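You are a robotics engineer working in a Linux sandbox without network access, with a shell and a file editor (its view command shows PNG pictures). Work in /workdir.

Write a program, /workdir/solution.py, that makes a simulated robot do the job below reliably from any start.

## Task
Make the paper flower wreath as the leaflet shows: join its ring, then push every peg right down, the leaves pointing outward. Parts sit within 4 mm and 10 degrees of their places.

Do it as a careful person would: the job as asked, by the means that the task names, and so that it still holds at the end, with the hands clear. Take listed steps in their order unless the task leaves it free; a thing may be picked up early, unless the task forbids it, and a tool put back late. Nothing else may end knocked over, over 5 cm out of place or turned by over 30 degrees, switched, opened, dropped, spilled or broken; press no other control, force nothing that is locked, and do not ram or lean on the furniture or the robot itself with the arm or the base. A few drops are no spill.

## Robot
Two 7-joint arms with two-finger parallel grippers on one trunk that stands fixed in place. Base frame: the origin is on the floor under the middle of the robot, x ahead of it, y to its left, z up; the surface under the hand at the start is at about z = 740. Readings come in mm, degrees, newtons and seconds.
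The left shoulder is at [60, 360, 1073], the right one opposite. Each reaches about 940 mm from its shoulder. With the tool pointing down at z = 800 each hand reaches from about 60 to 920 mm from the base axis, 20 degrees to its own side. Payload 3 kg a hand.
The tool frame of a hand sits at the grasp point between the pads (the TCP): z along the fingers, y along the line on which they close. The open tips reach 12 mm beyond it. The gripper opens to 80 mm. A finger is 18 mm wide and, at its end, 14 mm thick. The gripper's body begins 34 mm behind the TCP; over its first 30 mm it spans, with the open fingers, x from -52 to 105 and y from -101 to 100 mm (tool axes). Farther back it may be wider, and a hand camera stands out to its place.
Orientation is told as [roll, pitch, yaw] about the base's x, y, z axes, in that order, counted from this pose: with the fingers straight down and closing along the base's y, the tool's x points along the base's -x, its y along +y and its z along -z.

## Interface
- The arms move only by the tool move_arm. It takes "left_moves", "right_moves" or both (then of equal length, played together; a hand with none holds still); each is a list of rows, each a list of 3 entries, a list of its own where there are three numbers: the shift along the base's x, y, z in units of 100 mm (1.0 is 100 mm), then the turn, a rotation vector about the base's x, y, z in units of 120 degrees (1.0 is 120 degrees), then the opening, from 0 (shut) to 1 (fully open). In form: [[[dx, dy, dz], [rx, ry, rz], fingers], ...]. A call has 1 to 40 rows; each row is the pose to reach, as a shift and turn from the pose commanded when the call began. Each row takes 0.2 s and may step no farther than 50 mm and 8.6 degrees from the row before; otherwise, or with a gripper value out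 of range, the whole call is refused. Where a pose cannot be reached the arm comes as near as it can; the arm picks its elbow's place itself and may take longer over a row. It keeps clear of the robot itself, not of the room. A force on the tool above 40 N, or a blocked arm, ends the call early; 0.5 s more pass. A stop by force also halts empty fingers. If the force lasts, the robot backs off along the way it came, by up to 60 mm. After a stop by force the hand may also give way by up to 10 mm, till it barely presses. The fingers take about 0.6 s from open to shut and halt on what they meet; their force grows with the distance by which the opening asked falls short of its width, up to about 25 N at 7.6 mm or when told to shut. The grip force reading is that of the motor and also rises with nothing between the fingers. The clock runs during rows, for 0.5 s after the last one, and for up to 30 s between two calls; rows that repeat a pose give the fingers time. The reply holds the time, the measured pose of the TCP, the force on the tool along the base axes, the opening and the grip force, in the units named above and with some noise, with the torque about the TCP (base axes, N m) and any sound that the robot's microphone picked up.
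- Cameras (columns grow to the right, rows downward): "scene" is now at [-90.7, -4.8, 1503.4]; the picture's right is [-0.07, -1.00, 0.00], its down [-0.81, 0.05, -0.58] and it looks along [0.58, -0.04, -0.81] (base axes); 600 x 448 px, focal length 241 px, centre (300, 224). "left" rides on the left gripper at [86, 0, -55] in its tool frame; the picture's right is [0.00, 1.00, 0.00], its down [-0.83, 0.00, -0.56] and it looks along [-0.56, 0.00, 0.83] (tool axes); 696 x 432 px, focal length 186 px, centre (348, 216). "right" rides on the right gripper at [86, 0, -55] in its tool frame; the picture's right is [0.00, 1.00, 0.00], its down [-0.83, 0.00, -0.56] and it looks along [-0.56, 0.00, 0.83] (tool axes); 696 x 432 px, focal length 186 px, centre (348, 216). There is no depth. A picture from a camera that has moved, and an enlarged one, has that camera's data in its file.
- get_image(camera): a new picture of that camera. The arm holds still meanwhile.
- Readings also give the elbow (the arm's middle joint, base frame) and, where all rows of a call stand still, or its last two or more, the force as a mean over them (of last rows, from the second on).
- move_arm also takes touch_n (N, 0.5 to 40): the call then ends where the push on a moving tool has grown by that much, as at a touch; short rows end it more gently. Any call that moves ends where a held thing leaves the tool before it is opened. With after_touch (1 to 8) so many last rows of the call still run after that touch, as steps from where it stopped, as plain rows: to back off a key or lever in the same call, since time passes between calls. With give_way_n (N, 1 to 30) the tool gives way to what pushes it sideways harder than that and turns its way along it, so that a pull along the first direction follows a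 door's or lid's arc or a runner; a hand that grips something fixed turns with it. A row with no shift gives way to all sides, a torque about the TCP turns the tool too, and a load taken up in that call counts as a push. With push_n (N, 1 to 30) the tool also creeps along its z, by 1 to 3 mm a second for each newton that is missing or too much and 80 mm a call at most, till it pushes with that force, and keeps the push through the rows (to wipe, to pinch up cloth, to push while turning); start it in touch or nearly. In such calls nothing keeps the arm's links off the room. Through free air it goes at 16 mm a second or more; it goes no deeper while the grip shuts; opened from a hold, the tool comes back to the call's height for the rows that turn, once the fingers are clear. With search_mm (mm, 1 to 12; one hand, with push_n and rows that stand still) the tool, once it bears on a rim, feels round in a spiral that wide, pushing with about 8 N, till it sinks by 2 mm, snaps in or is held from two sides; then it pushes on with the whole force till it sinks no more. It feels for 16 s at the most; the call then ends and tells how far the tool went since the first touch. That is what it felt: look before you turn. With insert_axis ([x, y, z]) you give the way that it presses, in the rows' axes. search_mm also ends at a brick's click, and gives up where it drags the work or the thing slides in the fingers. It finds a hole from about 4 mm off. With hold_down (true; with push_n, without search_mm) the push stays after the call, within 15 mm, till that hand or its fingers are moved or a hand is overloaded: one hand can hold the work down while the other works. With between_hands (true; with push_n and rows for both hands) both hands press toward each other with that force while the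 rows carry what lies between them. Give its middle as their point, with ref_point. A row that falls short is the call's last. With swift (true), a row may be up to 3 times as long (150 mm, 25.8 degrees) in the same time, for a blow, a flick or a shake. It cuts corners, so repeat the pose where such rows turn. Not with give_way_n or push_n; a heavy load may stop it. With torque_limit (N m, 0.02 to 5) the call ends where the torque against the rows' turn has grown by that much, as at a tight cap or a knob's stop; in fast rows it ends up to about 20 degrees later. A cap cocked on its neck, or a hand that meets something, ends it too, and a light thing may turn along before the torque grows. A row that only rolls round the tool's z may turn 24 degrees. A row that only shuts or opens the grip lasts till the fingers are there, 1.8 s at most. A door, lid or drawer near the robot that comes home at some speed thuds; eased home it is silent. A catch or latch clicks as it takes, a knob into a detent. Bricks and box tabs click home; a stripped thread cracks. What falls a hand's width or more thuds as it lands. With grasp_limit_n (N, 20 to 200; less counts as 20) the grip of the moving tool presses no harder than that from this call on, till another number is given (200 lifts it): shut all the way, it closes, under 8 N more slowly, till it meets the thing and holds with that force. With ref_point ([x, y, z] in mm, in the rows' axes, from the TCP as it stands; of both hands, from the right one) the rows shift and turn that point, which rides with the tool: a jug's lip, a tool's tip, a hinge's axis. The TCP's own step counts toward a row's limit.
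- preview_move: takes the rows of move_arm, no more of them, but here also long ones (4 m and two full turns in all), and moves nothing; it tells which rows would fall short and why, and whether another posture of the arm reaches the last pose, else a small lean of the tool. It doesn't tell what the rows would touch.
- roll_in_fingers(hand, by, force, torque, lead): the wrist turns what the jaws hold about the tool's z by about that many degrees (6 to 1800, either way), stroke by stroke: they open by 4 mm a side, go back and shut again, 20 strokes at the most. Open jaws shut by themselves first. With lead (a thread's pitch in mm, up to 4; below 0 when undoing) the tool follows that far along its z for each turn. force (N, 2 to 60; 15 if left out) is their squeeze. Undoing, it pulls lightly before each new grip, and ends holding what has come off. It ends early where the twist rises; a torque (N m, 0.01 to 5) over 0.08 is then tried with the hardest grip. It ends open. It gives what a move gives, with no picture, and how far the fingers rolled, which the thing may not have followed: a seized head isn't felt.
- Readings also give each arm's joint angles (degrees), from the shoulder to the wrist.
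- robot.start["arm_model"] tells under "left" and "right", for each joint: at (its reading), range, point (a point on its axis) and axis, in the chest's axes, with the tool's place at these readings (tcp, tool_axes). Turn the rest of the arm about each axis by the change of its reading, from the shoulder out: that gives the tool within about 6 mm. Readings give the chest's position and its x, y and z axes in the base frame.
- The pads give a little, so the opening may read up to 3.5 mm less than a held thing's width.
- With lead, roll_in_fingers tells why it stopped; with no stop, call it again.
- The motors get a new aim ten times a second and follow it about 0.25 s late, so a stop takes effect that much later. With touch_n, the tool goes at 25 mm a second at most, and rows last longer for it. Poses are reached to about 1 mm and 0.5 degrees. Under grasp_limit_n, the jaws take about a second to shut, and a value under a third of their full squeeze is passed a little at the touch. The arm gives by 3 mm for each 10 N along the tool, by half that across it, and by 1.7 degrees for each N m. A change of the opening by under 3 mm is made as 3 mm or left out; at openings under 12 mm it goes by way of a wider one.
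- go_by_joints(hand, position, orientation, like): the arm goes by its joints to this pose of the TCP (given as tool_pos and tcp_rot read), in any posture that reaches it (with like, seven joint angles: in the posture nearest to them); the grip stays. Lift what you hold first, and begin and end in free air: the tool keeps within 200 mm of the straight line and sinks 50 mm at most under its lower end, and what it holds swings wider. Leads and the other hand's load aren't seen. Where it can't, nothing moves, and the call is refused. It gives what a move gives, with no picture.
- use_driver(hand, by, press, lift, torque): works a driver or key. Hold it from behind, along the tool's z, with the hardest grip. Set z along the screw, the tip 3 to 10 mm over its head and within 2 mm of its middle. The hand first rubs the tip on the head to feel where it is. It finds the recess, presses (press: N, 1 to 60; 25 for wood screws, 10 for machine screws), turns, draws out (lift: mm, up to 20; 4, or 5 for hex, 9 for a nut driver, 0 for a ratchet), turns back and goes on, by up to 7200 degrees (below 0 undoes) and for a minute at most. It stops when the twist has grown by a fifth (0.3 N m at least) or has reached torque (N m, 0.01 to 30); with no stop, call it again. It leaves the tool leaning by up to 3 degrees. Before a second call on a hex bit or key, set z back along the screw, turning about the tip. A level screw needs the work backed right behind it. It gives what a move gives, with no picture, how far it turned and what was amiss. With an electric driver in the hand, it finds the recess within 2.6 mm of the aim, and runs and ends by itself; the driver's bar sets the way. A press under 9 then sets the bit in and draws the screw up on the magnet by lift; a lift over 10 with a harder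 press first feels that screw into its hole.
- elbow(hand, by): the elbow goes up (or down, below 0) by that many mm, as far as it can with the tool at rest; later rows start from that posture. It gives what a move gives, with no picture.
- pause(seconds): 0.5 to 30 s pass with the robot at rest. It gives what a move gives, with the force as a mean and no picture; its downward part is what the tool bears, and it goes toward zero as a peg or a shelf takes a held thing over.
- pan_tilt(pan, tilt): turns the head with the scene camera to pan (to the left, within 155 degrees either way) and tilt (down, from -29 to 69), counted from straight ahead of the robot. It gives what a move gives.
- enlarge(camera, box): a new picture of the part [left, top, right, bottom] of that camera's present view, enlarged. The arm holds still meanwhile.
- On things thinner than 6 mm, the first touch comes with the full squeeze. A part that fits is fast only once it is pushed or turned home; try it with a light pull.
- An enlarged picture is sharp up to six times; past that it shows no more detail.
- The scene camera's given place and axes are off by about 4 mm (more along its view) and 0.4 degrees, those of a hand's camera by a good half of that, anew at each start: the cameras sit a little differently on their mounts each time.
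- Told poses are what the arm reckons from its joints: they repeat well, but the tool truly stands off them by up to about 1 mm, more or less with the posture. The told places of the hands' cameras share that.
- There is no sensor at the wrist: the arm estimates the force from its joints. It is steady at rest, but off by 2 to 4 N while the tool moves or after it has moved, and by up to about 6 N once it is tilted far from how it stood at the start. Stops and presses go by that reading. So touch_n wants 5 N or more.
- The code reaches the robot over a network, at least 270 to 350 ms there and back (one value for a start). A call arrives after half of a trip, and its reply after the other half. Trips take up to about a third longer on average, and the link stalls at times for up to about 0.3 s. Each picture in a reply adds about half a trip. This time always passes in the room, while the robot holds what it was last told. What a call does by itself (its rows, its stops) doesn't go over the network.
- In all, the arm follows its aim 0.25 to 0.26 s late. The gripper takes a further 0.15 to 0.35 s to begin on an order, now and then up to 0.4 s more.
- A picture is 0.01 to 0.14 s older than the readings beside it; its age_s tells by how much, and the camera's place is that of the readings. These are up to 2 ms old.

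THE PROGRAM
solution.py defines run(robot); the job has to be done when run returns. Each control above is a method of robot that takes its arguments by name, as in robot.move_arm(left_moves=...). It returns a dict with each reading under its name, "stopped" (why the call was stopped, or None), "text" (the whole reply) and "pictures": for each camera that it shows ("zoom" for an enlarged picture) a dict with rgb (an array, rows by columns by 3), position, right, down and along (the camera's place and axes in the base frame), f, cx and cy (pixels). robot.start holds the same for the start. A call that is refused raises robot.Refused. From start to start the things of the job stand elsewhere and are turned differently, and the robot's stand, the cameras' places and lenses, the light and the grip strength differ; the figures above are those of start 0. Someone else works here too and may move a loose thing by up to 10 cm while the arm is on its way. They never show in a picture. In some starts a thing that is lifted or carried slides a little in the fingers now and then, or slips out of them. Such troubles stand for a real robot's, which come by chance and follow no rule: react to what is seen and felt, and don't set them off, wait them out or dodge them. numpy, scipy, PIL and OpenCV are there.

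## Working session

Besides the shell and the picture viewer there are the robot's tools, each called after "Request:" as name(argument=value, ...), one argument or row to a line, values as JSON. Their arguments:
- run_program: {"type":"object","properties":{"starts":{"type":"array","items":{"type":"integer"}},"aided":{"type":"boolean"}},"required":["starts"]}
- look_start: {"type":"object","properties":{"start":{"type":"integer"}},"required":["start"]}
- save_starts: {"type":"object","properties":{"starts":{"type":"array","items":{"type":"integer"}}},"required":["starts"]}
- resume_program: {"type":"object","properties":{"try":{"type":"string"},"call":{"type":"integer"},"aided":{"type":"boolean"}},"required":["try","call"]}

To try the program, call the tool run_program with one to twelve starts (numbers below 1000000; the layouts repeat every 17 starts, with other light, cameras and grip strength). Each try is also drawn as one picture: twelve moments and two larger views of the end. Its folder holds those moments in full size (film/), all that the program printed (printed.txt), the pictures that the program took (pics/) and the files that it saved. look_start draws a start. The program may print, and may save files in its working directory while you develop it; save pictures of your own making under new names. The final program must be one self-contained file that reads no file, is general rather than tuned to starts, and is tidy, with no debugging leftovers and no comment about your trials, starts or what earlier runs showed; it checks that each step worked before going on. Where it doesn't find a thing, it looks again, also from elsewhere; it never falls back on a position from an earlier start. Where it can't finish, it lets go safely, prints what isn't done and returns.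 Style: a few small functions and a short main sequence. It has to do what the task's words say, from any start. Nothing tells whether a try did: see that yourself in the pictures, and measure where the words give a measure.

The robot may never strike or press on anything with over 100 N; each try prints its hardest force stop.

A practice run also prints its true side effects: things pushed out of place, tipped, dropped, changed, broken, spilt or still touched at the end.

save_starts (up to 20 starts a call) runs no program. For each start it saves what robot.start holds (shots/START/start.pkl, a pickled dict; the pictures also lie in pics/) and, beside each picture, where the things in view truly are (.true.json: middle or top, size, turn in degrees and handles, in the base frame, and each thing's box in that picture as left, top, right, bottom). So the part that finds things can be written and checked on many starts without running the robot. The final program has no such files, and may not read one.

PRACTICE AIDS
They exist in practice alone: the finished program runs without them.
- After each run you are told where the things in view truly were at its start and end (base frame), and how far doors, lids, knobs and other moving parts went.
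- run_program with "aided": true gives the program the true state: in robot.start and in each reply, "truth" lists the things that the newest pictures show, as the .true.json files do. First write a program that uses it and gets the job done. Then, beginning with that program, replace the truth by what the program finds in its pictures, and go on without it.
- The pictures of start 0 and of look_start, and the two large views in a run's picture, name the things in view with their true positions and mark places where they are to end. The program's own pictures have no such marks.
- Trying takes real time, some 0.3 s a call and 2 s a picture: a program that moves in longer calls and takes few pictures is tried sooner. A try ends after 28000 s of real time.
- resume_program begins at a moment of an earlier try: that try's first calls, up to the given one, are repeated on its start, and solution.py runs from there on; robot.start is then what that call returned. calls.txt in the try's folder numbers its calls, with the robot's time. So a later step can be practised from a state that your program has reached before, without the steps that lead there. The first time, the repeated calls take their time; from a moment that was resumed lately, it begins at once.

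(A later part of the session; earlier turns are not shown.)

```bash
cd /workdir; cat src/b_arcs.py src/c_ring.py src/z_dbg.py src/exp0.py src/exp4.py
```

```text
# ------------------------------------------------------------------ the arcs
# An arc's frame lies in its top face at the ring's centre, with x through the arc's middle.

MID_RADIUS = 89.65
TAB_HOLE = 134.6
ARC_MIDDLE = (MID_RADIUS, 0, 0)


def arc_outline(tab):
    """The top face's rim and holes, each a loop with the face on its left."""
    def end(angle, across, along):
        return polar(MID_RADIUS + across, angle) + polar(along, angle + 90)

    def square(middle, angle):
        return [middle + polar(5.45, angle + 45 - 90 * k) for k in range(4)]

    outer = [polar(112.65, a) for a in np.linspace(-51, 39, 9)]
    holes = [[polar(MID_RADIUS, a) + polar(4.5, -b) for b in range(0, 360, 30)] for a in (-20, 20)]
    holes.append(square(polar(MID_RADIUS, 45), 45))
    if tab:
        outer[3:7] = [(110.35, -20), (145.6, -20), (153.6, -12), (153.6, 12), (145.6, 20), (110.35, 20)]
        holes.append(square(polar(TAB_HOLE, 0), 0))
    dovetail = [end(39, *p) for p in ((7.55, 0), (13.05, 17.95), (-13.05, 17.95), (-7.55, 0))]
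    inner = [polar(66.65, a) for a in np.linspace(39, -51, 7)]
    socket = [end(-51, *p) for p in ((-8, 0), (-13.7, 18.6), (13.7, 18.6), (8, 0))]
    return [np.array(loop, float) for loop in (outer + dovetail + inner + socket, *holes)]


def arc_edge_points(tab):
    """Points along the outline with their outward normals."""
    points, normals = [], []
    for loop in arc_outline(tab):
        for a, b in zip(loop, np.roll(loop, -1, 0)):
            for point in np.linspace(a, b, max(1, int(norm(b - a) / 2.5)) + 2)[1:-1]:
                points.append(point)
                normals.append(polar(1, heading(b - a) - 90))
    return at_height(points, 0), at_height(normals, 0)


EDGE_POINTS = {tab: arc_edge_points(tab) for tab in (False, True)}


def match_arcs(view, centre, half, angles, step, tab=False, count=1):
    """The best matches (score, pose) of the arc's shape in the plane round the centre."""
    grid = plan_grid(centre, np.add(half, 90), step)
    red, green, blue = cv2.split(view.plan(view.rgb, grid))
    face = np.clip((green - blue - 3 * np.maximum(red - 0.9 * green, 0)) / 0.2 - 0.4, 0, 1)
    size, margin = int(100 / step), int(90 / step)
    scores = []
    for angle in angles:
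        shape = np.zeros((2 * size + 1,) * 2, np.float32)
        loops = [carry(spin(angle), at_height(loop - (MID_RADIUS, 0), 0)) for loop in arc_outline(tab)]
        cv2.fillPoly(shape, [np.int32((loop[:, 1::-1] / step + size) * 16) for loop in loops], 1, shift=4)
        rim = cv2.dilate(shape, np.ones((int(16 / step) | 1,) * 2)) - shape
        score = cv2.filter2D(face, -1, shape / shape.sum() - 0.6 * rim / rim.sum())
        scores.append(score[margin:-margin, margin:-margin])
    scores, grid, found = np.array(scores), grid[margin:-margin, margin:-margin], []
    for _ in range(count):
        k, i, j = np.unravel_index(scores.argmax(), scores.shape)
        found.append((scores[k, i, j], frame(grid[i, j], (0, 0, angles[k])) @ frame((-MID_RADIUS, 0, 0))))
        scores[:, norm(grid - grid[i, j], axis=2) < 50] = -1
    return found


def find_edges(view, local, tab, width):
    """Where the green falls off near the outline of an arc at this pose in the camera's frame."""
    points, normals = EDGE_POINTS[tab]
    at = view.pixels(carry(local, points))
    along = view.pixels(carry(local, points + np.cross(normals, (0, 0, 0.1)))) - at
    across = along[:, ::-1] * (1, -1) / (norm(along, axis=1)[:, None] + 1e-9)
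    scale = 10 * ((view.pixels(carry(local, points + 0.1 * normals)) - at) * across).sum(1)
    across *= np.sign(scale)[:, None]
    reach = np.clip(width * abs(scale), 3, 100)
    offsets = np.arange(-reach.max() - 3, reach.max() + 3, 0.5)
    probes = at[:, None] + across[:, None] * offsets[:, None]
    profile = map_coordinates(view.greenness(), probes.transpose(2, 0, 1)[::-1], order=1, cval=np.nan)
    fall = np.nan_to_num(-2 * gaussian_filter1d(profile, 1.5, axis=1, order=1))
    peak = (fall * (abs(offsets) <= reach[:, None])).argmax(1).clip(1, len(offsets) - 2)
    before, top, after = (fall[np.arange(len(at)), peak + k] for k in (-1, 0, 1))
    seen = (top > 0.015) & (top > before) & (top >= after) & (before * after > 0) & (abs(scale) > 0.5)
    shift = offsets[peak] + 0.25 * (before - after) / np.minimum(before - 2 * top + after, -1e-9)
    return points[seen], (at + across * shift[:, None])[seen], (across / abs(scale[:, None]).clip(0.5))[seen]


def fit_edges(sights, stiffness, widths):
    """Fits the parameters of sights(x) = [(view, arc pose in the camera's frame, tab), ...].

    Gives them, and how many outline points then lie on an edge.
    """
    def misses(x):
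        return np.concatenate([((view.pixels(carry(local, points)) - pixels) * across).sum(1)
                               for (view, local, _), (points, pixels, across) in zip(sights(x), edges)])

    x = np.zeros(len(stiffness))
    for width in widths:
        edges = [find_edges(*sight, width) for sight in sights(x)]
        x = least_squares(lambda x: np.r_[misses(x), x * stiffness], x,
                          loss="cauchy", f_scale=0.1 * max(width, 1), max_nfev=15).x
    return x, int((abs(misses(x)) < 0.3).sum())


def fit_arc(views, guess, tab=False, widths=(3, 1.5, 0.8), level=True):
    stiffness = [0.01, 0.01, 0.3] + [30 if level else 0.3] * 2 + [0.01]
    x, count = fit_edges(lambda x: [(v, inv(v.pose) @ nudged(guess, x, ARC_MIDDLE), tab) for v in views],
                         stiffness, widths)
    return nudged(guess, x, ARC_MIDDLE), count


def fit_ring(views, ring):
    """The ring's arcs after the level shift that fits the views best."""
    def moved(x, z):
        return [ring[0] @ frame((*x[:2], z), (0, 0, x[2])) @ inv(ring[0]) @ arc for arc in ring]

    x, count = fit_edges(lambda x: [(v, inv(v.pose) @ arc, k == 0) for k, arc in enumerate(moved(x, x[3])) for v in views],
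                         [0.01, 0.01, 0.01, 0.3], (6, 3, 1.5, 0.8))
    note("fit_ring", count, x)
    return moved(x, 0) if count > 80 else ring


def arc_middle(pose):
    return carry(pose, ARC_MIDDLE)


def calibrate(rig, hand, hanger):
    """Finds how the hand's camera sits on its mount, and the hanger, from views all round it."""
    views, middle, turn = [], arc_middle(hanger), -SIDE[hand]
    for twist, pitch, height, ahead in ((-80, 0, 90, 30), (0, 0, 110, -20), (45, 20, 130, 0), (90, 0, 90, 30)):
        facing = frame(middle, (0, 0, twist * turn))
        rig.move(hand, facing @ frame((ahead, 0, height), (0, pitch, 0)) @ DOWN)
        views.append(rig.look(hand, middle, 70))
    found = [match_arcs(v, middle, 25, range(-15, 16, 3), 1.5, True)[0][1] for v in views]
    guess = frame(np.mean([f[:3, 3] for f in found], 0), np.mean([turn_of(f) for f in found], 0))

    def moved(x):
        return nudged(guess, (*x[:2], 0, 0, 0, x[2]), ARC_MIDDLE)

    x, count = fit_edges(lambda x: [(v, inv(v.told @ frame(x[3:6], x[6:])) @ moved(x), True) for v in views],
                         [0.01] * 3 + [0.05] * 3 + [0.3] * 3, (6, 3, 1.5, 0.8))
    rig.error[hand] = frame(x[3:6], x[6:])
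    return moved(x), count


# ------------------------------------------------------------------ joining the ring

DOVETAIL = spin(39) @ frame((MID_RADIUS, 9, -ARC_THICKNESS))
SOCKET = spin(-90) @ DOVETAIL
NEXT_ARC = DOVETAIL @ frame((0, 0.45, 0)) @ inv(DOVETAIL) @ spin(90)
ARC_GRIP = {"socket": spin(-22.9) @ tool_pose((MID_RADIUS, 0, -1), 90),
            "dovetail": spin(10.9) @ tool_pose((MID_RADIUS, 0, -1), -90)}
ARC_END = {"socket": SOCKET, "dovetail": DOVETAIL}
ARC_PLACE = {"socket": NEXT_ARC, "dovetail": inv(NEXT_ARC)}
ARC_OPENING = 53


def joint_offset(arc, mate, end):
    """How far an arc's end is from its place in the mate: outward, along the ring, up."""
    return (inv(mate @ ARC_PLACE[end] @ ARC_END[end]) @ arc @ ARC_END[end])[:3, 3]


def is_entered(arc, mate, end):
    offset = joint_offset(arc, mate, end)
    return norm(offset[:2]) < 5 and offset[2] < ARC_THICKNESS - 1.3


def see_arc(rig, hand, guesses, end, tab=False):
    """The pose of the arc that lies near one of the guesses."""
    guess = guesses[0]
    rig.travel(hand, tool_pose(arc_middle(guess) + (0, 0, 65), heading((guess @ ARC_GRIP[end])[:, 0]) + 180))
    view = rig.look(hand, arc_middle(guess), 100)
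    angles = heading(guess[:, 0]) + np.arange(-21, 22, 3)
    matched = match_arcs(view, arc_middle(guess), 25, angles, 1.5, tab)[0][1]
    arc, count = max((fit_arc([view], g, tab, level=False) for g in (*guesses, matched)), key=lambda f: f[1])
    note("see_arc", count, six(arc), view=view, arcs=[arc])
    if count < 90:
        raise Setback("the arc is not where it was")
    return arc


def grip_arc(rig, hand, arc, end):
    """Takes the arc with the hand's camera over that end; gives its pose in the tool's frame."""
    grip = arc @ ARC_GRIP[end]
    rig.move(hand, lift(50) @ grip, lift(25) @ grip, opening=ARC_OPENING)
    if not rig.move(hand, grip, step=5, touch_n=10):
        raise Setback("the fingers met something beside the arc")
    rig.stay(hand, 0, grasp_limit_n=200)
    if not 43 < rig.gap(hand) < 51:
        raise Setback("the fingers missed the arc")
    rig.load[hand] = "arc", rig.pose(hand)
    return inv(rig.pose(hand)) @ arc


def put_arc_back(rig, hand):
    rig.travel(hand, lift(25) @ rig.load[hand][1])
    rig.move(hand, rig.load[hand][1], step=3, touch_n=7)
    let_go(rig, hand, 7)


def enter_joint(rig, hand, held, mate, end, tab, slope):
    """Sets the held arc's end into the mate's, with light taps till it sinks.

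    The arc's other end is kept higher by the slope. Gives the held arc and the mate as last seen.
    """
    place, tip = ARC_PLACE[end], ARC_END[end]
    raised = frame(tip[:3, 3], (slope if end == "socket" else -slope, 0, 0)) @ frame(-tip[:3, 3])
    for tap in range(20):
        view = rig.look(hand, carry((mate @ place + rig.pose(hand) @ held) / 2, (*tip[:2, 3], 0)), 55)
        arc, count = fit_arc([view], rig.pose(hand) @ held, widths=(4, 2, 0.7), level=False)
        seen, mate_count = fit_arc([view], mate, tab, widths=(1, 0.6) if tap else (3, 1.5, 0.6))
        note("tap", tap, count, mate_count, joint_offset(arc, seen, end), turn_of(inv(rig.pose(hand)) @ arc @ ARC_GRIP[end]), view=view, arcs=[arc, seen])
        if count < 35 or mate_count < 25 or rig.gap(hand) < 43:
            raise Setback("lost sight of the joint")
        held, mate = inv(rig.pose(hand)) @ arc, seen
        if is_entered(arc, mate, end):
            return held, mate
        if norm(turn_of(held @ ARC_GRIP[end])) > 12:
            break
        rig.move(hand, lift(4 if tap else 1) @ rig.pose(hand))
        rig.settle(hand, lift(ARC_THICKNESS + 1.5) @ mate @ place @ raised @ inv(held), (held @ tip)[:3, 3], 0.3)
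        rig.move(hand, lift(-4) @ rig.pose(hand), step=2.1)
    raise Setback("the joint did not go together")


def let_go(rig, hand, play):
    """Opens the fingers by so much, and draws them back."""
    rig.stay(hand, min(rig.gap(hand) + play, 80))
    rig.load[hand] = None
    rig.move(hand, rig.pose(hand) @ lift(-45), step=15)


def set_arc(rig, hand, ring, arc, end):
    """Takes the arc, joins that end to the ring, and lets it down; gives where it was left."""
    k = 0 if end == "dovetail" else len(ring) - 1
    closing = len(ring) == 3 and end == "socket"
    held = grip_arc(rig, hand, arc, end)
    if not is_entered(arc, ring[-1], "socket"):
        rig.travel(hand, lift(26) @ ring[k] @ NEXT_ARC @ frame((0, 15, 0)) @ inv(held))
    held, ring[k] = enter_joint(rig, hand, held, ring[k], end, k == 0,
                                2.5 if closing else -3 if end == "dovetail" else 0)
    if closing:
        miss = carry(ring[0] @ inv(NEXT_ARC) - rig.pose(hand) @ held, DOVETAIL[:3, 3])
        rig.move(hand, frame((*miss[:2], 0)) @ rig.pose(hand))
        rig.move(hand, lift(-3) @ rig.pose(hand))
    else:
        seat = ring[k] @ ARC_PLACE[end] @ inv(held)
        rig.move(hand, lift(8) @ seat, lift(-2) @ seat, step=3, touch_n=12)
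    arc = rig.pose(hand) @ held
    let_go(rig, hand, 7)
    return arc


import pickle
from PIL import Image
np.set_printoptions(precision=2, suppress=True, linewidth=200)
def dump(name, view, **more):
    d = dict(vars(view)); d['rgb'] = None
    Image.fromarray(np.uint8((view.rgb * 215).clip(0, 255))).save(name + '.jpg', quality=96, subsampling=0)
    pickle.dump(dict(view=d, **more), open(name + '.pkl', 'wb'))
def six(T): return np.r_[T[:3, 3], turn_of(T)]
def rep(rig, hand, tag=''):
    s = rig.state
    print(tag, 't', s['t'], tool_coordinates(hand, rig.pose(hand)), 'F', s[hand + '_contact_force'], 'gap', s[hand + '_finger_gap'], s['stopped'] or '',
          ' | '.join(l for l in s['text'].split('\n') if l and not l.startswith(('left_', 'right_', 't:', 'chest', 'head', 'left joints', 'right joints'))))
class Spy:
    def __init__(s, r): s.r = r; s.start = r.start; s.Refused = r.Refused; s.n = 0; s.log = open('spy.txt', 'w')
    def __getattr__(s, name):
        def call(**kw):
            out = getattr(s.r, name)(**kw); s.n += 1; CALLS[0] = s.n
            note = ' | '.join(l for l in out.get('text', '').split('\n') if l and not l.startswith(('left_', 'right_', 't:', 'chest', 'head', 'left joints', 'right joints')))
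            hs = [h for h in HANDS if h + '_moves' in kw or kw.get('hand') == h]
            print(s.n, name, out.get('t'), *[(h[0], len(kw.get(h + '_moves', [])), out.get(h + '_tool_pos'), out.get(h + '_tcp_rot'), out.get(h + '_contact_force'), out.get(h + '_finger_gap'), out.get(h + '_gripper_force'), out.get(h + '_elbow'), np.round(out.get(h + '_joint angles', [])).astype(int).tolist()) for h in hs], note[:400] if name not in ('enlarge', 'get_image') else '', file=s.log, flush=True)
            return out
        return call
NOTES = [0]
def note(tag, *a, view=None, views=None, **more):
    NOTES[0] += 1
    for key in ('known', 'leaflet'):
        if key in more: more[key] = [([n for n, q in SHAPES.items() if q is sh][0], p) for sh, p in more[key]]
    if view is not None: dump(f'n{NOTES[0]:03d}_{tag}', view, **more)
    for k, v in enumerate(views or ()): dump(f'n{NOTES[0]:03d}_{tag}{k}', v, **more)
    with open('log.txt', 'a') as f: print(NOTES[0], f'c{CALLS[0]}', tag, *[np.round(x, 2) if isinstance(x, (float, np.floating)) else x for x in a], file=f)
CALLS = [0]
_run = run
def run(robot): _run(Spy(robot))

def _run(robot):
    rig = Rig(robot); bench = set_up(rig); look_round(rig, bench, False)
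    for kind, point in bench.loose:
        if kind != "zinnia": continue
        hand = hand_for(rig, point)
        part = see_part(rig, bench, hand, kind, point)
        if tilt_of(part) < 100:
            rig.park(hand); continue
        hand = pick_part(rig, bench, hand, kind, part)
        rep(rig, hand)
        measure_held(rig, bench, hand)
        set_down(rig, bench, hand)
        break
    look_round(rig, bench, False)
```

```bash
cd /workdir; cat src/d_shapes.py src/e_bench.py
```

```text
# ------------------------------------------------------------------ shapes of things
# A part's frame lies at the tip of its peg, with z up the peg and x along its leaves or loops.

class Shape:
    """A thing as convex solids, each given by its colour and its corners, and the bulk that it takes up besides."""

    def __init__(self, *solids, bulk=()):
        self.colours = [colour for colour, _ in solids]
        solids = [np.array(corners, float) for _, corners in solids]
        self.corners, self.bounds = np.vstack(solids), np.cumsum([0, *map(len, solids)])
        self.middles = np.array([corners.mean(0) for corners in solids])
        self.middle = self.middles[0]
        chords = np.vstack([np.linspace(c, c[:, None], 9).reshape(-1, 3) for c in (*bulk, *solids)])
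        self.points = chords[np.unique(chords // 6, axis=0, return_index=True)[1]]

    def outlines(self, view, pose):
        """Each solid's colour and outline in sixteenths of a pixel, the farthest first."""
        local = inv(view.pose) @ pose
        pixels = np.int32(16 * view.pixels(carry(local, self.corners)).clip(-4000, 4000))
        return [(self.colours[k], cv2.convexHull(pixels[self.bounds[k]:self.bounds[k + 1]]))
                for k in np.argsort(-norm(carry(local, self.middles), axis=1))]


def turned(*profile, sides=16):
    """The corners of a post with this profile of (radius, z)."""
    return np.array([(*polar(r, 45 + 360 * k / sides), z) for r, z in profile for k in range(sides)])


def band(*profile):
    """The corners of a strip with this profile of (x, half width, z)."""
    return np.array([(x, side * half, z) for x, half, z in profile for side in (1, -1)], float)


def leaf(angle, length, half, rise):
    profile = (0, 1, 15), (0.22, 0.75 * half, 16), (0.45, half, 16 + rise), (0.72, 0.7 * half, 15 + rise), (1, 0.5, 13)
    return "green", carry(frame((5, 0, 0), (0, 0, angle)), band(*[(s * length, h, z) for s, h, z in profile]))


def arc_solids():
    return [("green", [(*polar(r, b), z) for r in (66.65, 112.65) for b in (a, a + 17) for z in (0, -ARC_THICKNESS)])
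            for a in range(-51, 51, 17)]


ROUND_PEG = "wood", turned((3, 0), (3.9, 2), (3.9, 13))
SQUARE_PEG = "wood", turned((3.5, 0), (4.95, 2.2), (4.95, 13), sides=4)
CALYX = "green", turned((6, 13), (9.5, 20))
HEAD = turned((23, 21), (23, 44))
LOOP = (7, 7, 17), (18, 9.3, 15.3), (30.3, 12.1, 17.8), (36.5, 12.6, 22), (31.5, 12.3, 30.3), (26, 10.3, 34), (7, 6, 28.5)
SHAPES = {
    "sprig": Shape(leaf(0, 61, 14, 2), leaf(30, 47, 11, 1), leaf(-30, 47, 11, 1),
                   ("green", turned((6, 13), (6, 21))), SQUARE_PEG,
                   ("white", turned((5.5, 20), (7.5, 23), (7.5, 29), (3, 33.5), sides=8))),
    "zinnia": Shape(("magenta", turned((12, 20.5), (24, 23), (22.3, 30), (18.2, 36), (11.6, 40.3))),
                    ("yellow", turned((7, 40), (6.5, 43), (3, 44.5), sides=8)), CALYX, ROUND_PEG, bulk=[HEAD]),
    "marigold": Shape(("yellow", turned((14, 21), (25.5, 22.5), (25, 27), (21.7, 34), (14.4, 42), (10, 43))),
                      CALYX, ROUND_PEG, bulk=[HEAD]),
    "bow": Shape(("red", band((-7.3, 8, 13), (7.3, 8, 13), (-7.3, 8, 31), (7.3, 8, 31))), SQUARE_PEG,
                 *[("red", band(a, b) * (side, 1, 1)) for a, b in zip(LOOP, LOOP[1:]) for side in (1, -1)]),
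    "arc": Shape(*arc_solids()),
    "hanger": Shape(*arc_solids(), ("green", band(*[(x, 20, z) for x in (110, 153.6) for z in (0, -ARC_THICKNESS)]))),
    "leaflet": Shape(("white", band((0, 210, 0), (148, 210, 257)))),
}
ROUND = ("zinnia", "marigold")


def tip_reach(gap):
    """How far the fingertips reach beyond the tool's centre; they come forward as they close."""
    return 16 - gap / 20


def fingers(gap):
    finger = band((-9, 7.5, tip_reach(gap)), (9, 7.5, tip_reach(gap)), (-10, 7.5, -30), (10, 7.5, -30))
    return Shape(*[("hand", finger + (0, side * (gap / 2 + 7.5), 0)) for side in (1, -1)])


def cover(view, things, margin, colour=None):
    """The pixels that these (shape, pose) take up, or their solids of one colour, with a margin in mm."""
    mask = np.zeros(view.rgb.shape[:2], np.float32)
    for shape, pose in things:
        depths = carry(inv(view.pose) @ pose, shape.corners)[:, 2]
        for own, outline in shape.outlines(view, pose) if depths.min() > 10 else ():
            if colour in (None, own):
                cv2.fillConvexPoly(mask, outline, 1, shift=4)
                cv2.polylines(mask, [outline], True, 1, int(2 * margin * view.focal / depths.mean()) + 1, shift=4)
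    return mask


# ------------------------------------------------------------------ fitting shapes to pictures

class Sight:
    """What a view says for and against each of a shape's colours.

    It says nothing where known things have the same colour, nor where things hide the view.
    """

    def __init__(self, view, shape, near, known=(), hiding=(), peg_weight=1):
        self.view, self.shape = view, shape
        self.pixel_area = (carry(inv(view.pose), near)[2] / view.focal) ** 2
        names, colours = list(dict.fromkeys(shape.colours)), view.colours()
        colours["magenta"] = np.maximum(colours["magenta"], colours["red"])  # in the shade it turns red
        self.inks = {name: tuple((name == other) * (peg_weight if name == "wood" else 1.0) for other in names)
                     for name in names}
        self.evidence = np.dstack([(2 * colours[name] - 1) * (1 - cover(view, known, 2, name)) for name in names])
        self.evidence *= 1 - cover(view, hiding, 1)[..., None]

    def score(self, pose):
        """The area (mm²) in which the shape at this pose agrees with the view, less that in which it doesn't."""
        outlines = self.shape.outlines(self.view, pose)
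        left, top, width, height = np.array(cv2.boundingRect(np.vstack([o for _, o in outlines]))) // 16
        corner = np.int32([max(left, 0), max(top, 0)])
        evidence = self.evidence[corner[1]:max(top + height + 2, 0), corner[0]:max(left + width + 2, 0)]
        if not evidence.size:
            return 0.0
        canvas = np.zeros_like(evidence)
        for colour, outline in outlines:
            cv2.fillConvexPoly(canvas, outline - 16 * corner, self.inks[colour], shift=4)
        return float(np.einsum("ijk,ijk", canvas, evidence)) * self.pixel_area


def climb(score, spread, rounds, size=32):
    """The parameters near zero with the best score, found by an evolution strategy."""
    mean, covariance = np.zeros(len(spread)), np.diag(np.square(spread, dtype=float))
    for _ in range(rounds):
        samples = RANDOM.multivariate_normal(mean, covariance, size)
        best = samples[np.argsort([-score(x) for x in samples])[:size // 4]]
        covariance = 0.6 * covariance + 0.4 * (best - mean).T @ (best - mean) / len(best)
        mean = best.mean(0)
    return mean


def refine(sights, pose, spread, rounds):
    """The best (score, pose) near this pose."""
    def score(x):
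        moved = nudged(pose, x, shape.middle)
        sunk = TABLE_Z - 2 - carry(moved, shape.corners)[:, 2].min()
        return np.mean([sight.score(moved) for sight in sights]) - 20 * max(sunk, 0)

    shape = sights[0].shape
    x = climb(score, spread, rounds)
    return score(x), nudged(pose, x, shape.middle)


def likely_turns(kind):
    """A coarse set of all the ways in which a part can lie."""
    tilts = [np.eye(4), DOWN] + [frame(turn=(*polar(tilt, towards), 0))
                                 for tilt in (25, 50, 90, 130, 160) for towards in range(0, 360, 45)]
    return [tilt @ spin(a) for tilt in tilts for a in range(0, {"sprig": 360, "bow": 180}.get(kind, 1), 20)]


def fit_part(views, kind, near, known, hiding, guesses):
    """The (score, pose) of a part that lies near this point."""
    shape = SHAPES[kind]
    coarse, fine = ([Sight(view.shrunk(factor), shape, near, known, hiding) for view in views] for factor in (5, 2))
    grid = np.stack([plan_grid((*near[:2], z), 36, 3) for z in range(745, 796, 3)])
    filled = np.min([[s.view.plan(s.evidence[..., 0], layer) for layer in grid] for s in fine], 0).clip(0)
    centre = grid.reshape(-1, 3)[gaussian_filter(filled, 4, mode="constant").argmax()]
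    poses = [frame(centre) @ turn @ frame(-shape.middle) for turn in likely_turns(kind)]
    poses.sort(key=lambda pose: -sum(sight.score(pose) for sight in coarse))
    spread = np.array([4, 4, 4, 12, 12, 0 if kind in ROUND else 12])
    for count, rounds in ((30, 6), (4, 10)):
        found = [refine(coarse, pose, spread, rounds) for pose in (*guesses, *poses[:count])]
        poses = [pose for _, pose in sorted(found, key=lambda fit: -fit[0])]
    score, pose = refine(fine, poses[0], spread / 3, 20)
    if kind in ROUND and tilt_of(pose) < 15:
        pose = frame(carry(pose, shape.middle) - shape.middle)
    return score, pose


# ------------------------------------------------------------------ what lies where

KINDS = ("sprig", "zinnia", "marigold", "bow")
PEG_DEPTH = 13.3
SEATS = {kind: [spin(first + 90 * k) @ frame((MID_RADIUS, 0, -PEG_DEPTH)) for k in range(4)]
         for kind, first in (("sprig", 45), ("zinnia", -20), ("marigold", 20))}
SEATS["bow"] = [frame((TAB_HOLE, 0, -PEG_DEPTH), (0, 0, 90))]
SAME_TURNS = {"sprig": (0,), "bow": (0, 180), **{kind: range(0, 360, 15) for kind in ROUND}}
# For each colour: two heights at which what has it is at its widest, and the height of its top.
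HEIGHTS = {"magenta": (773, 783, 794), "yellow": (773, 783, 794), "red": (763, 773, 783),
           "green": (757, 767, 780), "wood": (762, 764, 764), "mat": (744, 754, 749)}


def find_leaflet(view, hanger):
    guess = frame((*hanger[:2, 3] + (230, 0), TABLE_Z))
    sight = Sight(view.shrunk(2), SHAPES["leaflet"], guess[:3, 3])
    sight.evidence = cv2.morphologyEx(sight.evidence, cv2.MORPH_CLOSE, np.ones((9, 9)))[..., None]
    return refine([sight], guess, (50, 50, 0, 0, 0, 12), 25)[1]


class Bench:
    """What is known of the table: the wreath so far, the loose things, and all that is in the way."""

    def __init__(self, hanger, leaflet):
        self.home, self.ring, self.leaflet = hanger, [hanger], [(SHAPES["leaflet"], leaflet)]
        self.placed, self.loose, self.loose_arcs, self.felt = set(), [], [], []
        self.grid = plan_grid(hanger[:3, 3] + (90, 0, 0), (306, 570), 3)
        self.layers = {colour: np.zeros(self.grid.shape[:2], bool) for colour in HEIGHTS}
        face = carry(leaflet, plan_grid((148, 0, 0), (148, 212), 8).reshape(-1, 3) @ [(0.5, 0, 0.87), (0, 1, 0), (0, 0, 0)])
        self.leaflet_points = np.vstack([face] + [face[::3] + (behind, 0, 0) for behind in (40, 80, 120)])

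    def seat(self, kind, k):
        return self.ring[0] @ SEATS[kind][k]

    def empty_seats(self, kind):
        return [k for k in range(len(SEATS[kind])) if (kind, k) not in self.placed]

    def arcs(self):
        return [(SHAPES["arc" if k else "hanger"], arc) for k, arc in enumerate(self.ring + self.loose_arcs)]

    def parts(self):
        return [(SHAPES[kind], self.seat(kind, k)) for kind, k in self.placed]

    def known(self):
        return self.arcs() + self.parts()

    def count_in(self, kind, part):
        """Counts the part as done if it sits right down in an empty seat; tells whether it does."""
        for k, turn in itertools.product(self.empty_seats(kind), SAME_TURNS[kind]):
            seat = self.seat(kind, k) @ spin(turn)
            if is_near(part @ lift(22), seat @ lift(22), 6, 12):
                self.placed.add((kind, k))
                return True
        return False

    def check_parts(self, view):
        """Strikes off the parts that this view doesn't show in their seats."""
        for kind, k in list(self.placed):
            shape, seat = SHAPES[kind], self.seat(kind, k)
            where = cover(view, [(shape, seat)], 0, shape.colours[0]) > 0
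            if Sight(view, shape, seat[:3, 3]).evidence[where, 0].mean() < -0.5:
                note("struck", kind, k, view=view)
                self.placed.remove((kind, k))

    def survey(self, views):
        """Maps the colours that the views show beside the known things, and lists the loose parts."""
        plans = {colour: 0 for colour in HEIGHTS}
        for view in views:
            colours, unknown = view.colours(), 1 - cover(view, self.parts() + self.leaflet, 6)
            for colour in ("green", "wood", "mat"):
                colours[colour] *= 1 - cover(view, self.arcs(), 6)
            for colour, (*levels, _) in HEIGHTS.items():
                shown = cv2.morphologyEx(colours[colour] * unknown, cv2.MORPH_OPEN, np.ones((3, 3)))
                plans[colour] = np.maximum(plans[colour], [view.plan(shown, at_height(self.grid[..., :2], z))
                                                           for z in levels])
        self.layers = {colour: plan.min(0) > 0.5 for colour, plan in plans.items()}
        self.loose = []
        for kind in KINDS:
            density = gaussian_filter(plans[SHAPES[kind].colours[0]].mean(0), 4.5)
            for _ in self.empty_seats(kind):
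                if density.max() > (0.3 if kind in ROUND else 0.12):
                    point = self.grid.reshape(-1, 3)[density.argmax()]
                    self.loose.append((kind, point))
                    density[norm(self.grid - point, axis=2) < (42 if kind in ROUND else 55)] = 0

    def forget(self, points):
        """Takes the loose part at these points off the map."""
        apart = cKDTree(points[:, :2]).query(self.grid[..., :2], distance_upper_bound=20)[0] > 13
        for colour in ("magenta", "yellow", "red", "green"):
            self.layers[colour] &= apart

    def obstacles(self, point):
        """Points on all that stands near this point."""
        cloud = [self.leaflet_points, *self.felt] + [carry(pose, shape.points) for shape, pose in self.known()]
        for colour, (*_, top) in HEIGHTS.items():
            cells = self.grid[::2, ::2, :2][binary_dilation(self.layers[colour], np.ones((3, 3)))[::2, ::2]]
            cloud += [at_height(cells, z) for z in range(top, 748, -18)]
        cloud = np.vstack(cloud)
        return cloud[norm((cloud - point)[:, :2], axis=1) < np.where(cloud[:, 2] > 750, 150 + (cloud[:, 2] - 750), 60)]

    def wreath_room(self):
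        """The cells that the wreath and the fingers that join it need."""
        cells = carry(inv(self.home), self.grid)[..., :2]
        leaves = [norm(cells - polar(128, a), axis=2) < 28 for a in range(45, 360, 90)]
        return np.any([norm(cells, axis=2) < 136, *leaves], 0)

    def in_the_way(self):
        room = self.wreath_room()
        return [(kind, point) for kind, point in self.loose
                if (room & self.layers[SHAPES[kind].colours[0]] & (norm(self.grid - point, axis=2) < 40)).sum() > 3]

    def free_spot(self, hand):
        """The middle of a bare patch of the mat, by choice on this hand's side."""
        bare = cv2.morphologyEx(np.uint8(self.layers["mat"]), cv2.MORPH_CLOSE, np.ones((3, 3))) & ~self.wreath_room()
        room = 3 * cv2.distanceTransform(bare, cv2.DIST_L2, 5)
        handy = np.array([self.home[0, 3], self.home[1, 3] + 200 * SIDE[hand], self.home[2, 3]])
        worth = np.minimum(room, 75) - 0.04 * norm(self.grid - handy, axis=2)
        return self.grid.reshape(-1, 3)[worth.argmax()]
```

```bash
cd /workdir; cat dev/spy.py; python3 dev/spy.py 023_start5 878 896 x | cut -c1-330; grep -n "gap" runs/023_start*/log.txt | awk '{ if ($4<10) print }' | cut -c1-150 | head -20
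```

```text
import sys,re
run,a,b=sys.argv[1],int(sys.argv[2]),int(sys.argv[3])
for l in open(f'/workdir/runs/{run}/spy.txt'):
    n=int(l.split()[0])
    if a<=n<=b and 'enlarge' not in l:
        l=re.sub(r'(-?\d+)\.\d+',r'\1',l) if len(sys.argv)<5 else l
        print(re.sub(r"[,'()]",'',l).replace('move_arm ','').strip()[:230])
878 1428.0 l 8 [462.9 -15.7 849.6] [-0.8 -1.5 -90.8] [-0.5 0.5 0.5] 28.1 0.1 [202.8 235.9 1339.1] [40 21 3 128 1 31 -49]
879 1429.1 l 1 [463.4 -16.4 836.7] [-0.8 -1.0 -90.8] [-1.5 0.0 -1.0] 28.1 0.0 [209.1 230.1 1332.9] [40 23 3 127 0 30 -49]
881 1432.2 l 7 [462.0 -15.6 795.1] [-1.2 -0.9 -91.2] [-0.6 1.3 -0.3] 28.1 0.0 [228.3 214.9 1311.7] [40 28 3 126 0 26 -49]
882 1434.3 l 1 [462.1 -15.7 795.3] [-1.2 -0.9 -91.2] [-0.6 1.3 -0.3] 7.0 25.8 [228.3 214.9 1311.7] [40 28 3 126 0 26 -49]
883 1435.7 l 3 [462.3 -15.9 814.7] [-1.2 -0.9 -91.2] [-0.6 -0.4 -1.1] 7.0 25.9 [220.1 221.9 1323.2] [40 26 3 126 0 28 -49]
884 preview_move None l 8 None None None None None None [] every row is in reach
885 1441.0 l 20 [424.2 26.5 911.2] [-90.0 -30.4 -0.3] [0.9 -1.0 -0.4] 7.0 26.3 [250.9 351.9 1338.0] [-10 22 30 144 104 75 -108]
886 preview_move None r 6 None None None None None None [] every row is in reach
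887 1445.7 r 17 [425.2 -56.9 911.3] [90.5 -45.4 -0.3] [1.6 2.2 -1.3] 64.8 0.0 [234.1 -316.1 1346.0] [13 19 3 146 105 86 -121]
888 1448.5 r 9 [424.1 -6.2 910.7] [90.4 -44.7 -0.6] [1.4 2.0 -1.2] 64.8 0.1 [236.0 -297.9 1340.9] [16 20 7 144 112 82 -121]
889 get_image None
890 1451.1 r 1 [424.3 -6.5 910.8] [90.4 -44.9 -0.7] [1.4 2.0 -1.2] 43.2 17.2 [236.0 -297.9 1340.9] [16 20 7 144 112 82 -121]
891 1452.7 l 1 [424.3 26.8 911.0] [-90.0 -30.3 -0.4] [1.1 -0.6 -0.2] 26.4 0.0 [250.9 351.9 1338.0] [-10 22 30 144 104 75 -108] heard: crack
892 1454.3 l 4 [423.7 72.3 910.9] [-90.0 -30.3 -0.3] [-0.5 -1.8 -0.7] 26.4 0.1 [243.3 367.0 1342.9] [-14 20 26 147 98 79 -108]
893 1458.5 l 16 [690.6 359.9 1079.4] [-0.2 0.1 0.2] [-2.0 -0.6 -1.0] 26.4 0.0 [216.9 373.2 1359.0] [-11 14 12 99 -3 67 2]
894 1463.5 r 20 [455.0 24.4 854.1] [11.7 9.8 -39.0] [0.8 -1.5 -1.0] 42.7 18.3 [182.0 -226.1 1344.9] [50 19 -5 132 36 22 53]
895 1466.7 l 12 [454.3 214.8 904.2] [0.4 0.1 -90.1] [-0.9 0.8 -1.8] 79.9 0.1 [112.2 330.1 1393.9] [-1 -5 22 152 3 32 -72]
runs/023_start5/log.txt:228:228 c882 gap 7.0 25.8 [-0.6, 1.3, -0.3]
```

```bash
cd /workdir; for r in runs/02[0-3]_start*; do echo $r $(grep -c " meet " $r/log.txt) $(grep -c SETBACK $r/log.txt) $(grep " gap " $r/log.txt | awk '{printf "%s/%s ", $4,$5}'); done | cut -c1-330
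```

```text
runs/020_start0 0 1 14.4/18.3 14.4/18.6 14.4/18.8 14.1/18.4 14.4/20.2 46.2/18.6 45.9/18.8 46.2/19.3 44.8/17.1 46.2/17.5 44.8/17.2 46.2/19.4 44.8/17.6 17.8/20.7
runs/020_start2 0 11 14.3/16.8 14.5/17.4 14.3/16.0 14.3/16.6 14.3/17.3 14.3/16.7 14.3/16.7 45.1/16.1 45.3/20.4 46.2/19.2 45.1/21.8 46.2/20.5 46.0/20.7 44.9/20.8 44.9/21.1
runs/020_start3 0 8 45.8/19.7 45.3/19.4
runs/020_start6 0 9 0.0/11.4 45.9/22.2 44.8/21.7 45.9/21.6
runs/021_start1 60 11 14.3/17.4 14.3/19.2 14.3/17.1 14.3/17.2 14.1/18.1 14.3/16.7 14.3/17.7 14.3/16.8 14.3/17.8 46.1/18.2 46.2/18.2 44.9/16.6 46.1/17.2 44.9/17.2 44.9/17.6 46.2/17.3 46.1/17.7 46.2/17.9 17.3/18.7
runs/021_start13 0 19 46.0/18.6 45.5/17.8 14.2/18.4 14.2/17.4 14.2/17.2 14.2/18.3 14.2/17.4 14.2/18.6 14.2/17.8 14.5/17.3 14.2/17.7 46.2/17.4 45.0/18.0 46.0/18.1
runs/021_start3 0 0 45.8/19.9 45.1/19.0 14.3/19.7 14.3/17.7 14.3/19.5 14.3/17.8 45.8/18.4 46.0/19.1 44.9/19.9 45.3/19.4 45.3/19.7 46.2/19.3
runs/021_start4 0 10 14.4/18.9 14.4/18.7 14.4/18.2 14.1/19.5 14.4/18.8 14.1/19.1 14.1/17.8 14.4/17.7
runs/021_start6 0 5 45.1/22.2 44.8/22.3 45.9/21.6 14.3/21.8 14.3/22.2 13.8/22.3 14.0/22.0 14.3/21.8 45.1/21.8 45.9/21.5 45.9/21.8 45.9/21.8 45.9/22.5 44.8/22.3 45.9/21.6 45.9/21.7 72.1/21.3 71.8/21.5 71.8/22.1 72.1/22.3 71.6/21.9
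runs/021_start9 0 1 45.6/18.8 46.0/19.2
runs/022_start3 1 0 6.4/35.1 43.2/17.6
runs/023_start10 0 3 45.8/18.4 14.1/15.7 14.1/18.0 14.1/16.0 14.1/16.6 45.8/17.8 46.1/16.6 46.1/17.9 45.4/17.9 45.8/18.0 45.1/17.6 46.1/18.4 46.1/17.8 17.6/18.9
runs/023_start12 0 1 45.6/18.7 14.4/18.8 14.0/18.4 14.0/19.4 14.0/18.9 46.0/18.1 46.0/20.0 46.0/19.7 46.0/19.1 46.0/19.9 45.6/19.6 46.0/20.1 44.9/19.3 17.6/18.2
runs/023_start13 0 1 46.0/18.1 45.5/17.8 14.0/18.3 14.2/18.2 14.0/17.8 14.0/17.2 46.0/17.8 46.0/18.2 46.2/18.2 45.2/18.2 45.0/18.2 46.0/18.0 46.2/17.6 45.2/18.5 46.0/18.1 71.5/18.7
runs/023_start15 0 4 45.5/19.4 45.2/19.6 14.2/17.9 14.5/17.7 13.9/17.8 13.9/19.1 14.2/18.2 44.7/18.5 45.8/20.0 44.7/19.5 44.7/20.1 46.1/20.0 45.8/19.2 46.1/20.0 46.1/19.8 71.6/21.1
runs/023_start4 0 0 14.1/18.7 14.1/17.8 14.1/19.5 14.1/18.9 45.6/18.8 46.0/19.3 44.8/17.4 46.0/18.8 46.0/19.3 45.2/19.0 46.0/19.2 44.8/17.8 17.5/17.3
runs/023_start5 1 1 45.1/17.5 45.6/17.2 14.4/16.9 14.4/17.3 14.4/17.4 14.4/16.9 46.3/17.0 46.3/16.2 44.9/17.2 46.3/16.7 45.6/17.5 46.3/16.4 46.1/17.5 46.1/18.1 7.0/25.8 43.2/17.2 17.3/17.9
runs/023_start7 0 0 46.2/17.0 46.2/17.5 14.3/18.6 14.3/19.6 14.3/17.6 14.1/18.8 44.9/17.9 44.9/18.7 44.9/18.6 46.2/17.1 46.2/16.9 46.0/16.8 46.2/17.1 46.2/16.5 17.4/17.8
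runs/023_start9 0 0 46.0/19.9 46.0/18.5 14.1/19.8 14.4/18.2 14.1/18.8 14.1/18.6 45.2/20.1 44.8/17.8 44.8/19.5 44.8/19.7 46.0/18.9 46.0/19.2 46.0/19.2 46.4/19.4 17.5/16.5
```

```bash
cd /workdir; sed -n 222,240p runs/023_start5/log.txt | cut -c1-220; echo; tail -20 runs/022_start3/log.txt | cut -c1-220; grep -l crack runs/*/spy.txt; grep -h crack runs/019*/spy.txt | cut -c1-260 | head -8
```

```text
222 c857 set_down [ 379.96 -173.41  767.  ] [ 382.2  -175.89  780.    -60.      7.25   19.83] 0.0
223 c869 survey 0 mar[449. -14.] bow[485. 385.]
224 c876 fit_ring 289 [-0.62 -0.99  0.5  -0.31]
225 c876 part left marigold 1730.55 [ 462.44  -16.42  792.86   -1.47 -179.08    1.48] 178.69
226 c877 grasp 33.44 [462.49 -16.37 795.86 -90.94  -0.94   0.91] [  -0.      0.     -3.   -127.28  127.28    0.  ] 7
227 c880 still 1748.92 [-0.01  0.7 ]
228 c882 gap 7.0 25.8 [-0.6, 1.3, -0.3]
229 c886 meet [424.2   26.5  911.2  -30.7  -90.     0.47] [424.92  -6.95 911.06  45.04  90.23  -0.15]
230 c889 met [ 0.84  0.33  0.75  0.12 -0.2   0.43]
231 c890 gap 43.2 17.2 [1.4, 2.0, -1.2]
232 c905 held marigold 573.09 [-0.09  1.41 -0.48 -0.98 -0.38  0.    0.01]
233 c906 seat 2 2.64 [370.05 -10.77 784.72 126.23  -0.45  -0.71]
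234 c909 hole 0.47 [-0.6  0.7  0. ]
235 c919 tap 7.5 4.61 3.81 [ 0.32 -0.29] [1.1, -1.2, 0.6]
236 c920 tap 4 8.61 8.31 [ 0.42 -0.39] [0.2, -1.9, 0.7]
237 c921 tap 4 12.61 12.71 [0.28 0.68] [0.1, -1.2, -0.7]
238 c922 tap 6.5 19.11 13.01 [0.62 0.31] [-3.4, -5.5, 15.1]
239 c931 fit_ring 310 [ 0.13 -0.53 -0.45 -0.68]
240 c931 part right marigold 1844.12 [371.07 -10.03 752.7    0.     0.     0.  ] 0.0

1 c14 cal left 718 [505.36  24.24 767.     0.     0.     0.37] [ 2.3   2.3   3.15 -0.3  -0.14 -0.58]
2 c24 cal right 732 [504.8   25.29 767.     0.     0.     0.07] [ 0.08 -0.52 -2.29 -0.21  0.07 -0.18]
3 c28 survey 3 spr[664. 229.] spr[ 652. -317.] spr[ 628. -191.] spr[679. 343.] zin[385. 139.] zin[448. 385.] zin[361. 469.] zin[523. 307.] mar[529. 232.] mar[451. 310.] mar[352. 319.] mar[415.  28.] bow[382. 229.]
4 c35 part left zinnia 1689.68 [392.45 141.65 747.38   0.     0.     0.  ] 0.0
5 c44 part left zinnia 1683.56 [453.27 390.13 748.71   0.     0.     0.  ] 0.0
6 c53 part left zinnia 1142.45 [ 377.86  488.17  782.9   126.47 -126.73    1.18] 178.78
7 c54 grasp 9.52 [377.86 488.15 781.9   59.88  -1.21   0.15] [  0.     0.     1.   -46.59 173.87   0.  ] 8
8 c57 still 1468.02 [-0.19  0.28]
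9 c59 gap 6.4 35.1 [-2.9, 0.4, 8.1]
10 c64 meet [475.3   27.5  910.7  -59.79 -90.05  -0.02] [474.82  -6.91 910.1   59.85  89.93  -0.1 ]
11 c67 met [-0.29 -0.5  -0.49  0.07 -0.18  0.12]
12 c68 gap 43.2 17.6 [3.7, -2.2, 2.5]
13 c85 held zinnia 542.39 [ 2.48  0.89 -1.71  0.79 -1.35 -0.    1.14]
14 c86 set_down [ 408.8  -136.71  767.  ] [ 408.9  -134.94  784.05   90.      1.64    0.12] 0.0
15 c96 survey 3 spr[664. 229.] spr[ 628. -191.] spr[ 652. -317.] spr[679. 343.] zin[385. 139.] zin[448. 385.] zin[523. 307.] zin[ 400. -134.] mar[529. 232.] mar[451. 310.] mar[352. 319.] mar[415.  28.] bow[382. 229.]
runs/019_start2/spy.txt
runs/023_start5/spy.txt
105 move_arm 167.4 ('l', 1, [294.1, 171.0, 781.2], [2.3, -1.7, -102.7], [1.0, 0.2, 1.1], 39.4, [-55, -31, 117, 163, 91, 26, -127]) heard: crack
222 move_arm 362.5 ('r', 1, [310.7, 30.1, 781.7], [-1.1, -16.6, 63.1], [0.6, 1.6, -2.7], 41.6, [49, 25, 17, 147, 45, -11, -45]) heard: crack
```

```bash
cd /workdir; n=$(grep -n "6.4, 35" runs/022_start3/spy.txt | head -1 | cut -d: -f1); echo $n; python3 dev/spy.py 022_start3 $((n-2)) $((n+16)) x; cat dev/show.py | head -40
```

```text
59
58 90.7 l 7 [377.6 489.2 781.9] [-0.4 1.3 59.9] [-0.7 -0.2 3.5] 28.1 0.1 [190.0 423.0 1366.3] [-30 12 6 164 -1 6 38]
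59 92.8 l 1 [378.2 488.9 784.3] [-0.4 1.1 60.0] [-2.9 0.4 8.1] 6.4 35.1 [188.0 422.0 1367.0] [-29 11 6 164 -1 6 38]
60 94.2 l 3 [377.9 488.6 801.3] [-0.5 1.1 60.0] [-1.5 -0.1 -0.1] 6.9 36.1 [167.9 410.1 1377.1] [-31 7 8 165 1 9 37]
61 preview_move None l 9 None None None None None None [] every row is in reach
62 99.4 l 20 [442.4 180.2 891.2] [-58.9 -17.5 -10.1] [-1.8 -1.3 -1.8] 7.1 20.6 [173.1 353.9 1379.0] [-5 6 12 151 82 60 -83]
63 102.1 l 9 [475.3 27.5 910.7] [-90.1 -59.8 0.1] [-2.5 -0.7 0.7] 7.1 20.9 [267.0 341.9 1325.1] [-3 26 21 136 102 76 -133]
64 preview_move None r 6 None None None None None None [] every row is in reach
65 107.1 r 19 [474.8 -56.7 910.0] [90.1 -60.2 -0.3] [4.2 -2.3 0.5] 66.0 0.0 [263.0 -351.0 1329.1] [-5 24 19 138 100 79 -134]
66 109.9 r 9 [475.4 -7.4 910.1] [90.1 -59.8 -0.3] [3.1 -0.2 2.5] 66.0 0.1 [268.9 -333.9 1321.8] [-1 26 22 135 105 75 -133]
67 get_image None
68 112.7 r 1 [474.4 -7.2 910.1] [90.1 -59.8 -0.1] [3.7 -2.2 2.5] 43.2 17.6 [268.9 -333.9 1321.8] [-1 26 22 135 105 75 -133]
69 114.1 l 1 [475.3 27.4 910.6] [-90.0 -59.7 0.0] [-2.4 -2.5 1.1] 26.5 0.1 [267.0 341.9 1325.1] [-3 26 21 136 102 76 -133]
70 115.8 l 4 [475.7 71.9 910.7] [-90.0 -59.7 -0.1] [-2.6 -1.8 0.2] 26.5 0.1 [260.9 357.1 1329.9] [-7 24 18 139 98 80 -133]
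71 120.4 l 19 [689.3 360.6 1079.7] [0.3 0.1 0.2] [-2.6 -0.5 1.2] 26.5 0.0 [215.9 361.0 1360.0] [-1 14 1 99 -1 67 0]
72 125.3 r 20 [502.0 21.7 859.7] [19.0 11.0 -29.3] [1.4 -1.6 0.6] 42.8 19.5 [214.0 -241.0 1334.9] [35 22 6 127 42 22 34]
73 126.7 r 2 [505.2 25.6 856.0] [11.7 9.7 -38.9] [-0.2 -2.6 -0.7] 42.8 19.2 [208.9 -225.0 1331.3] [43 23 -3 124 30 25 54]
74 129.9 l 12 [504.7 214.8 904.9] [0.1 0.2 -90.2] [-1.8 0.7 1.8] 79.8 0.1 [154.0 332.9 1384.9] [5 3 13 143 -2 34 -71]
import sys; A=sys.argv[1:]
exec(open('/workdir/dev/ld.py').read())
ims=[]; cls='-c' in A; A=[a for a in A if a!='-c']
for a in A:
    if 'start' in a: run=a; continue
    V,d=loadnote(run,a)
    for c in ((0,1) if cls else (0,)):
      for k,v in enumerate(V):
        if 'part' in d: im=overlay(v,SHAPES[d['kind']],d['part'],170,c,1.3)
        elif 'held' in d: im=overlay(v,SHAPES[d['kind']],frame((d['x'][6],0,0))@d['tools'][k]@nudged(d['held'],d['x'],(0,0,13)),150,c,1.8)
        else:
            im=np.uint8((v.rgb*300).clip(0,255))
            if 'hole' in d: cv2.drawMarker(im,tuple(map(int,v.project(d['hole']))),(255,0,0),0,15,1)
        ims.append(cv2.resize(im[::-1,::-1],(300,300*im.shape[0]//im.shape[1]),interpolation=cv2.INTER_AREA))
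sheet(ims,6,'/tmp/m.png')
```

```bash
cd /workdir; python3 - <<'E'
import glob,re
rows=[]
for f in sorted(glob.glob('runs/023*/log.txt')):
    last=None;kind=None
    for l in open(f):
        w=l.split()
        if len(w)<3: continue
        if w[2]=='part': kind=w[4]
        if w[2]=='grasp': last=l
        if w[2]=='gap' and kind in('zinnia','marigold') and last:
            b=re.findall(r'\[([^\]]*)\]',last)
            r=[float(x) for x in b[1].split()]; t=[float(x) for x in b[0].split()]
            import numpy as np
            from scipy.spatial.transform import Rotation as R
            tilt=np.degrees(np.arccos(R.from_rotvec(r[3:],degrees=True).as_matrix()[2,2]))
            rows.append((round(r[2]),round(tilt),round(t[3]),float(w[3]),float(w[4]),kind[:3]))
rows.sort()
for r in rows: print(*r,end=' | ')
E
```

```text
-3 180 -91 7.0 25.8 mar | -3 180 -91 43.2 17.2 mar | 33 0 -225 45.5 19.4 zin | 33 0 -225 46.3 16.4 mar | 33 0 -90 45.5 17.8 mar | 33 0 -90 46.0 18.0 mar | 33 0 -90 46.0 18.1 zin | 33 0 -75 45.8 17.8 zin | 33 0 -75 46.1 20.0 mar | 33 0 -75 46.3 17.0 zin | 33 0 -64 46.1 18.1 mar | 33 0 -60 46.0 16.8 mar | 33 0 -15 45.4 17.9 zin | 33 0 0 45.1 17.5 zin | 33 0 0 45.1 17.6 mar | 33 0 0 45.2 19.6 mar | 33 0 0 45.6 17.2 mar | 33 0 0 45.6 18.8 zin | 33 0 0 45.8 18.0 mar | 33 0 0 45.8 18.4 zin | 33 0 0 45.8 19.2 mar | 33 0 0 45.8 20.0 zin | 33 0 0 46.0 18.2 zin | 33 0 0 46.0 18.9 mar | 33 0 0 46.0 19.2 mar | 33 0 0 46.0 19.2 mar | 33 0 0 46.0 19.3 mar | 33 0 0 46.0 19.9 zin | 33 0 0 46.0 20.1 mar | 33 0 0 46.1 17.5 mar | 33 0 0 46.1 17.8 mar | 33 0 0 46.1 18.4 mar | 33 0 0 46.1 19.8 mar | 33 0 0 46.1 20.0 mar | 33 0 0 46.2 16.5 mar | 33 0 0 46.2 17.0 mar | 33 0 0 46.2 17.1 mar | 33 0 0 46.2 17.6 mar | 33 0 0 46.4 19.4 mar | 33 0 15 45.2 19.0 mar | 33 0 15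 45.6 18.7 mar | 33 0 15 46.0 19.3 zin | 33 0 30 46.0 17.8 zin | 33 0 30 46.1 16.6 zin | 33 0 30 46.3 16.2 zin | 33 0 45 44.7 19.5 zin | 33 0 45 44.7 20.1 zin | 33 0 45 44.8 17.4 zin | 33 0 45 44.8 17.8 zin | 33 0 45 44.8 19.5 zin | 33 0 45 44.8 19.7 zin | 33 0 45 44.9 17.2 zin | 33 0 45 44.9 17.9 zin | 33 0 45 44.9 18.6 zin | 33 0 45 44.9 18.7 zin | 33 0 45 45.6 19.6 mar | 33 0 45 46.0 18.1 zin | 33 0 60 46.0 18.8 zin | 33 0 60 46.0 19.7 zin | 33 0 60 46.2 17.1 zin | 33 0 60 46.2 17.5 mar | 33 0 75 44.8 17.8 mar | 33 0 75 44.9 19.3 mar | 33 0 75 46.0 18.5 mar | 33 0 75 46.0 19.2 mar | 33 0 90 45.0 18.2 mar | 33 0 90 46.0 19.1 zin | 33 0 90 46.1 17.9 zin | 33 0 90 46.2 16.9 mar | 33 0 90 46.2 18.2 zin | 33 0 120 45.2 20.1 zin | 33 0 120 45.6 17.5 mar | 33 20 -169 46.0 18.1 mar | 33 20 -15 45.2 18.2 zin | 33 20 60 46.3 16.7 zin | 33 30 -63 46.0 19.9 mar | 36 30 -4 46.0 20.0 zin | 37 10 -46 45.2 18.5 mar | 37 20 -56 44.7 18.5 zin | 
```

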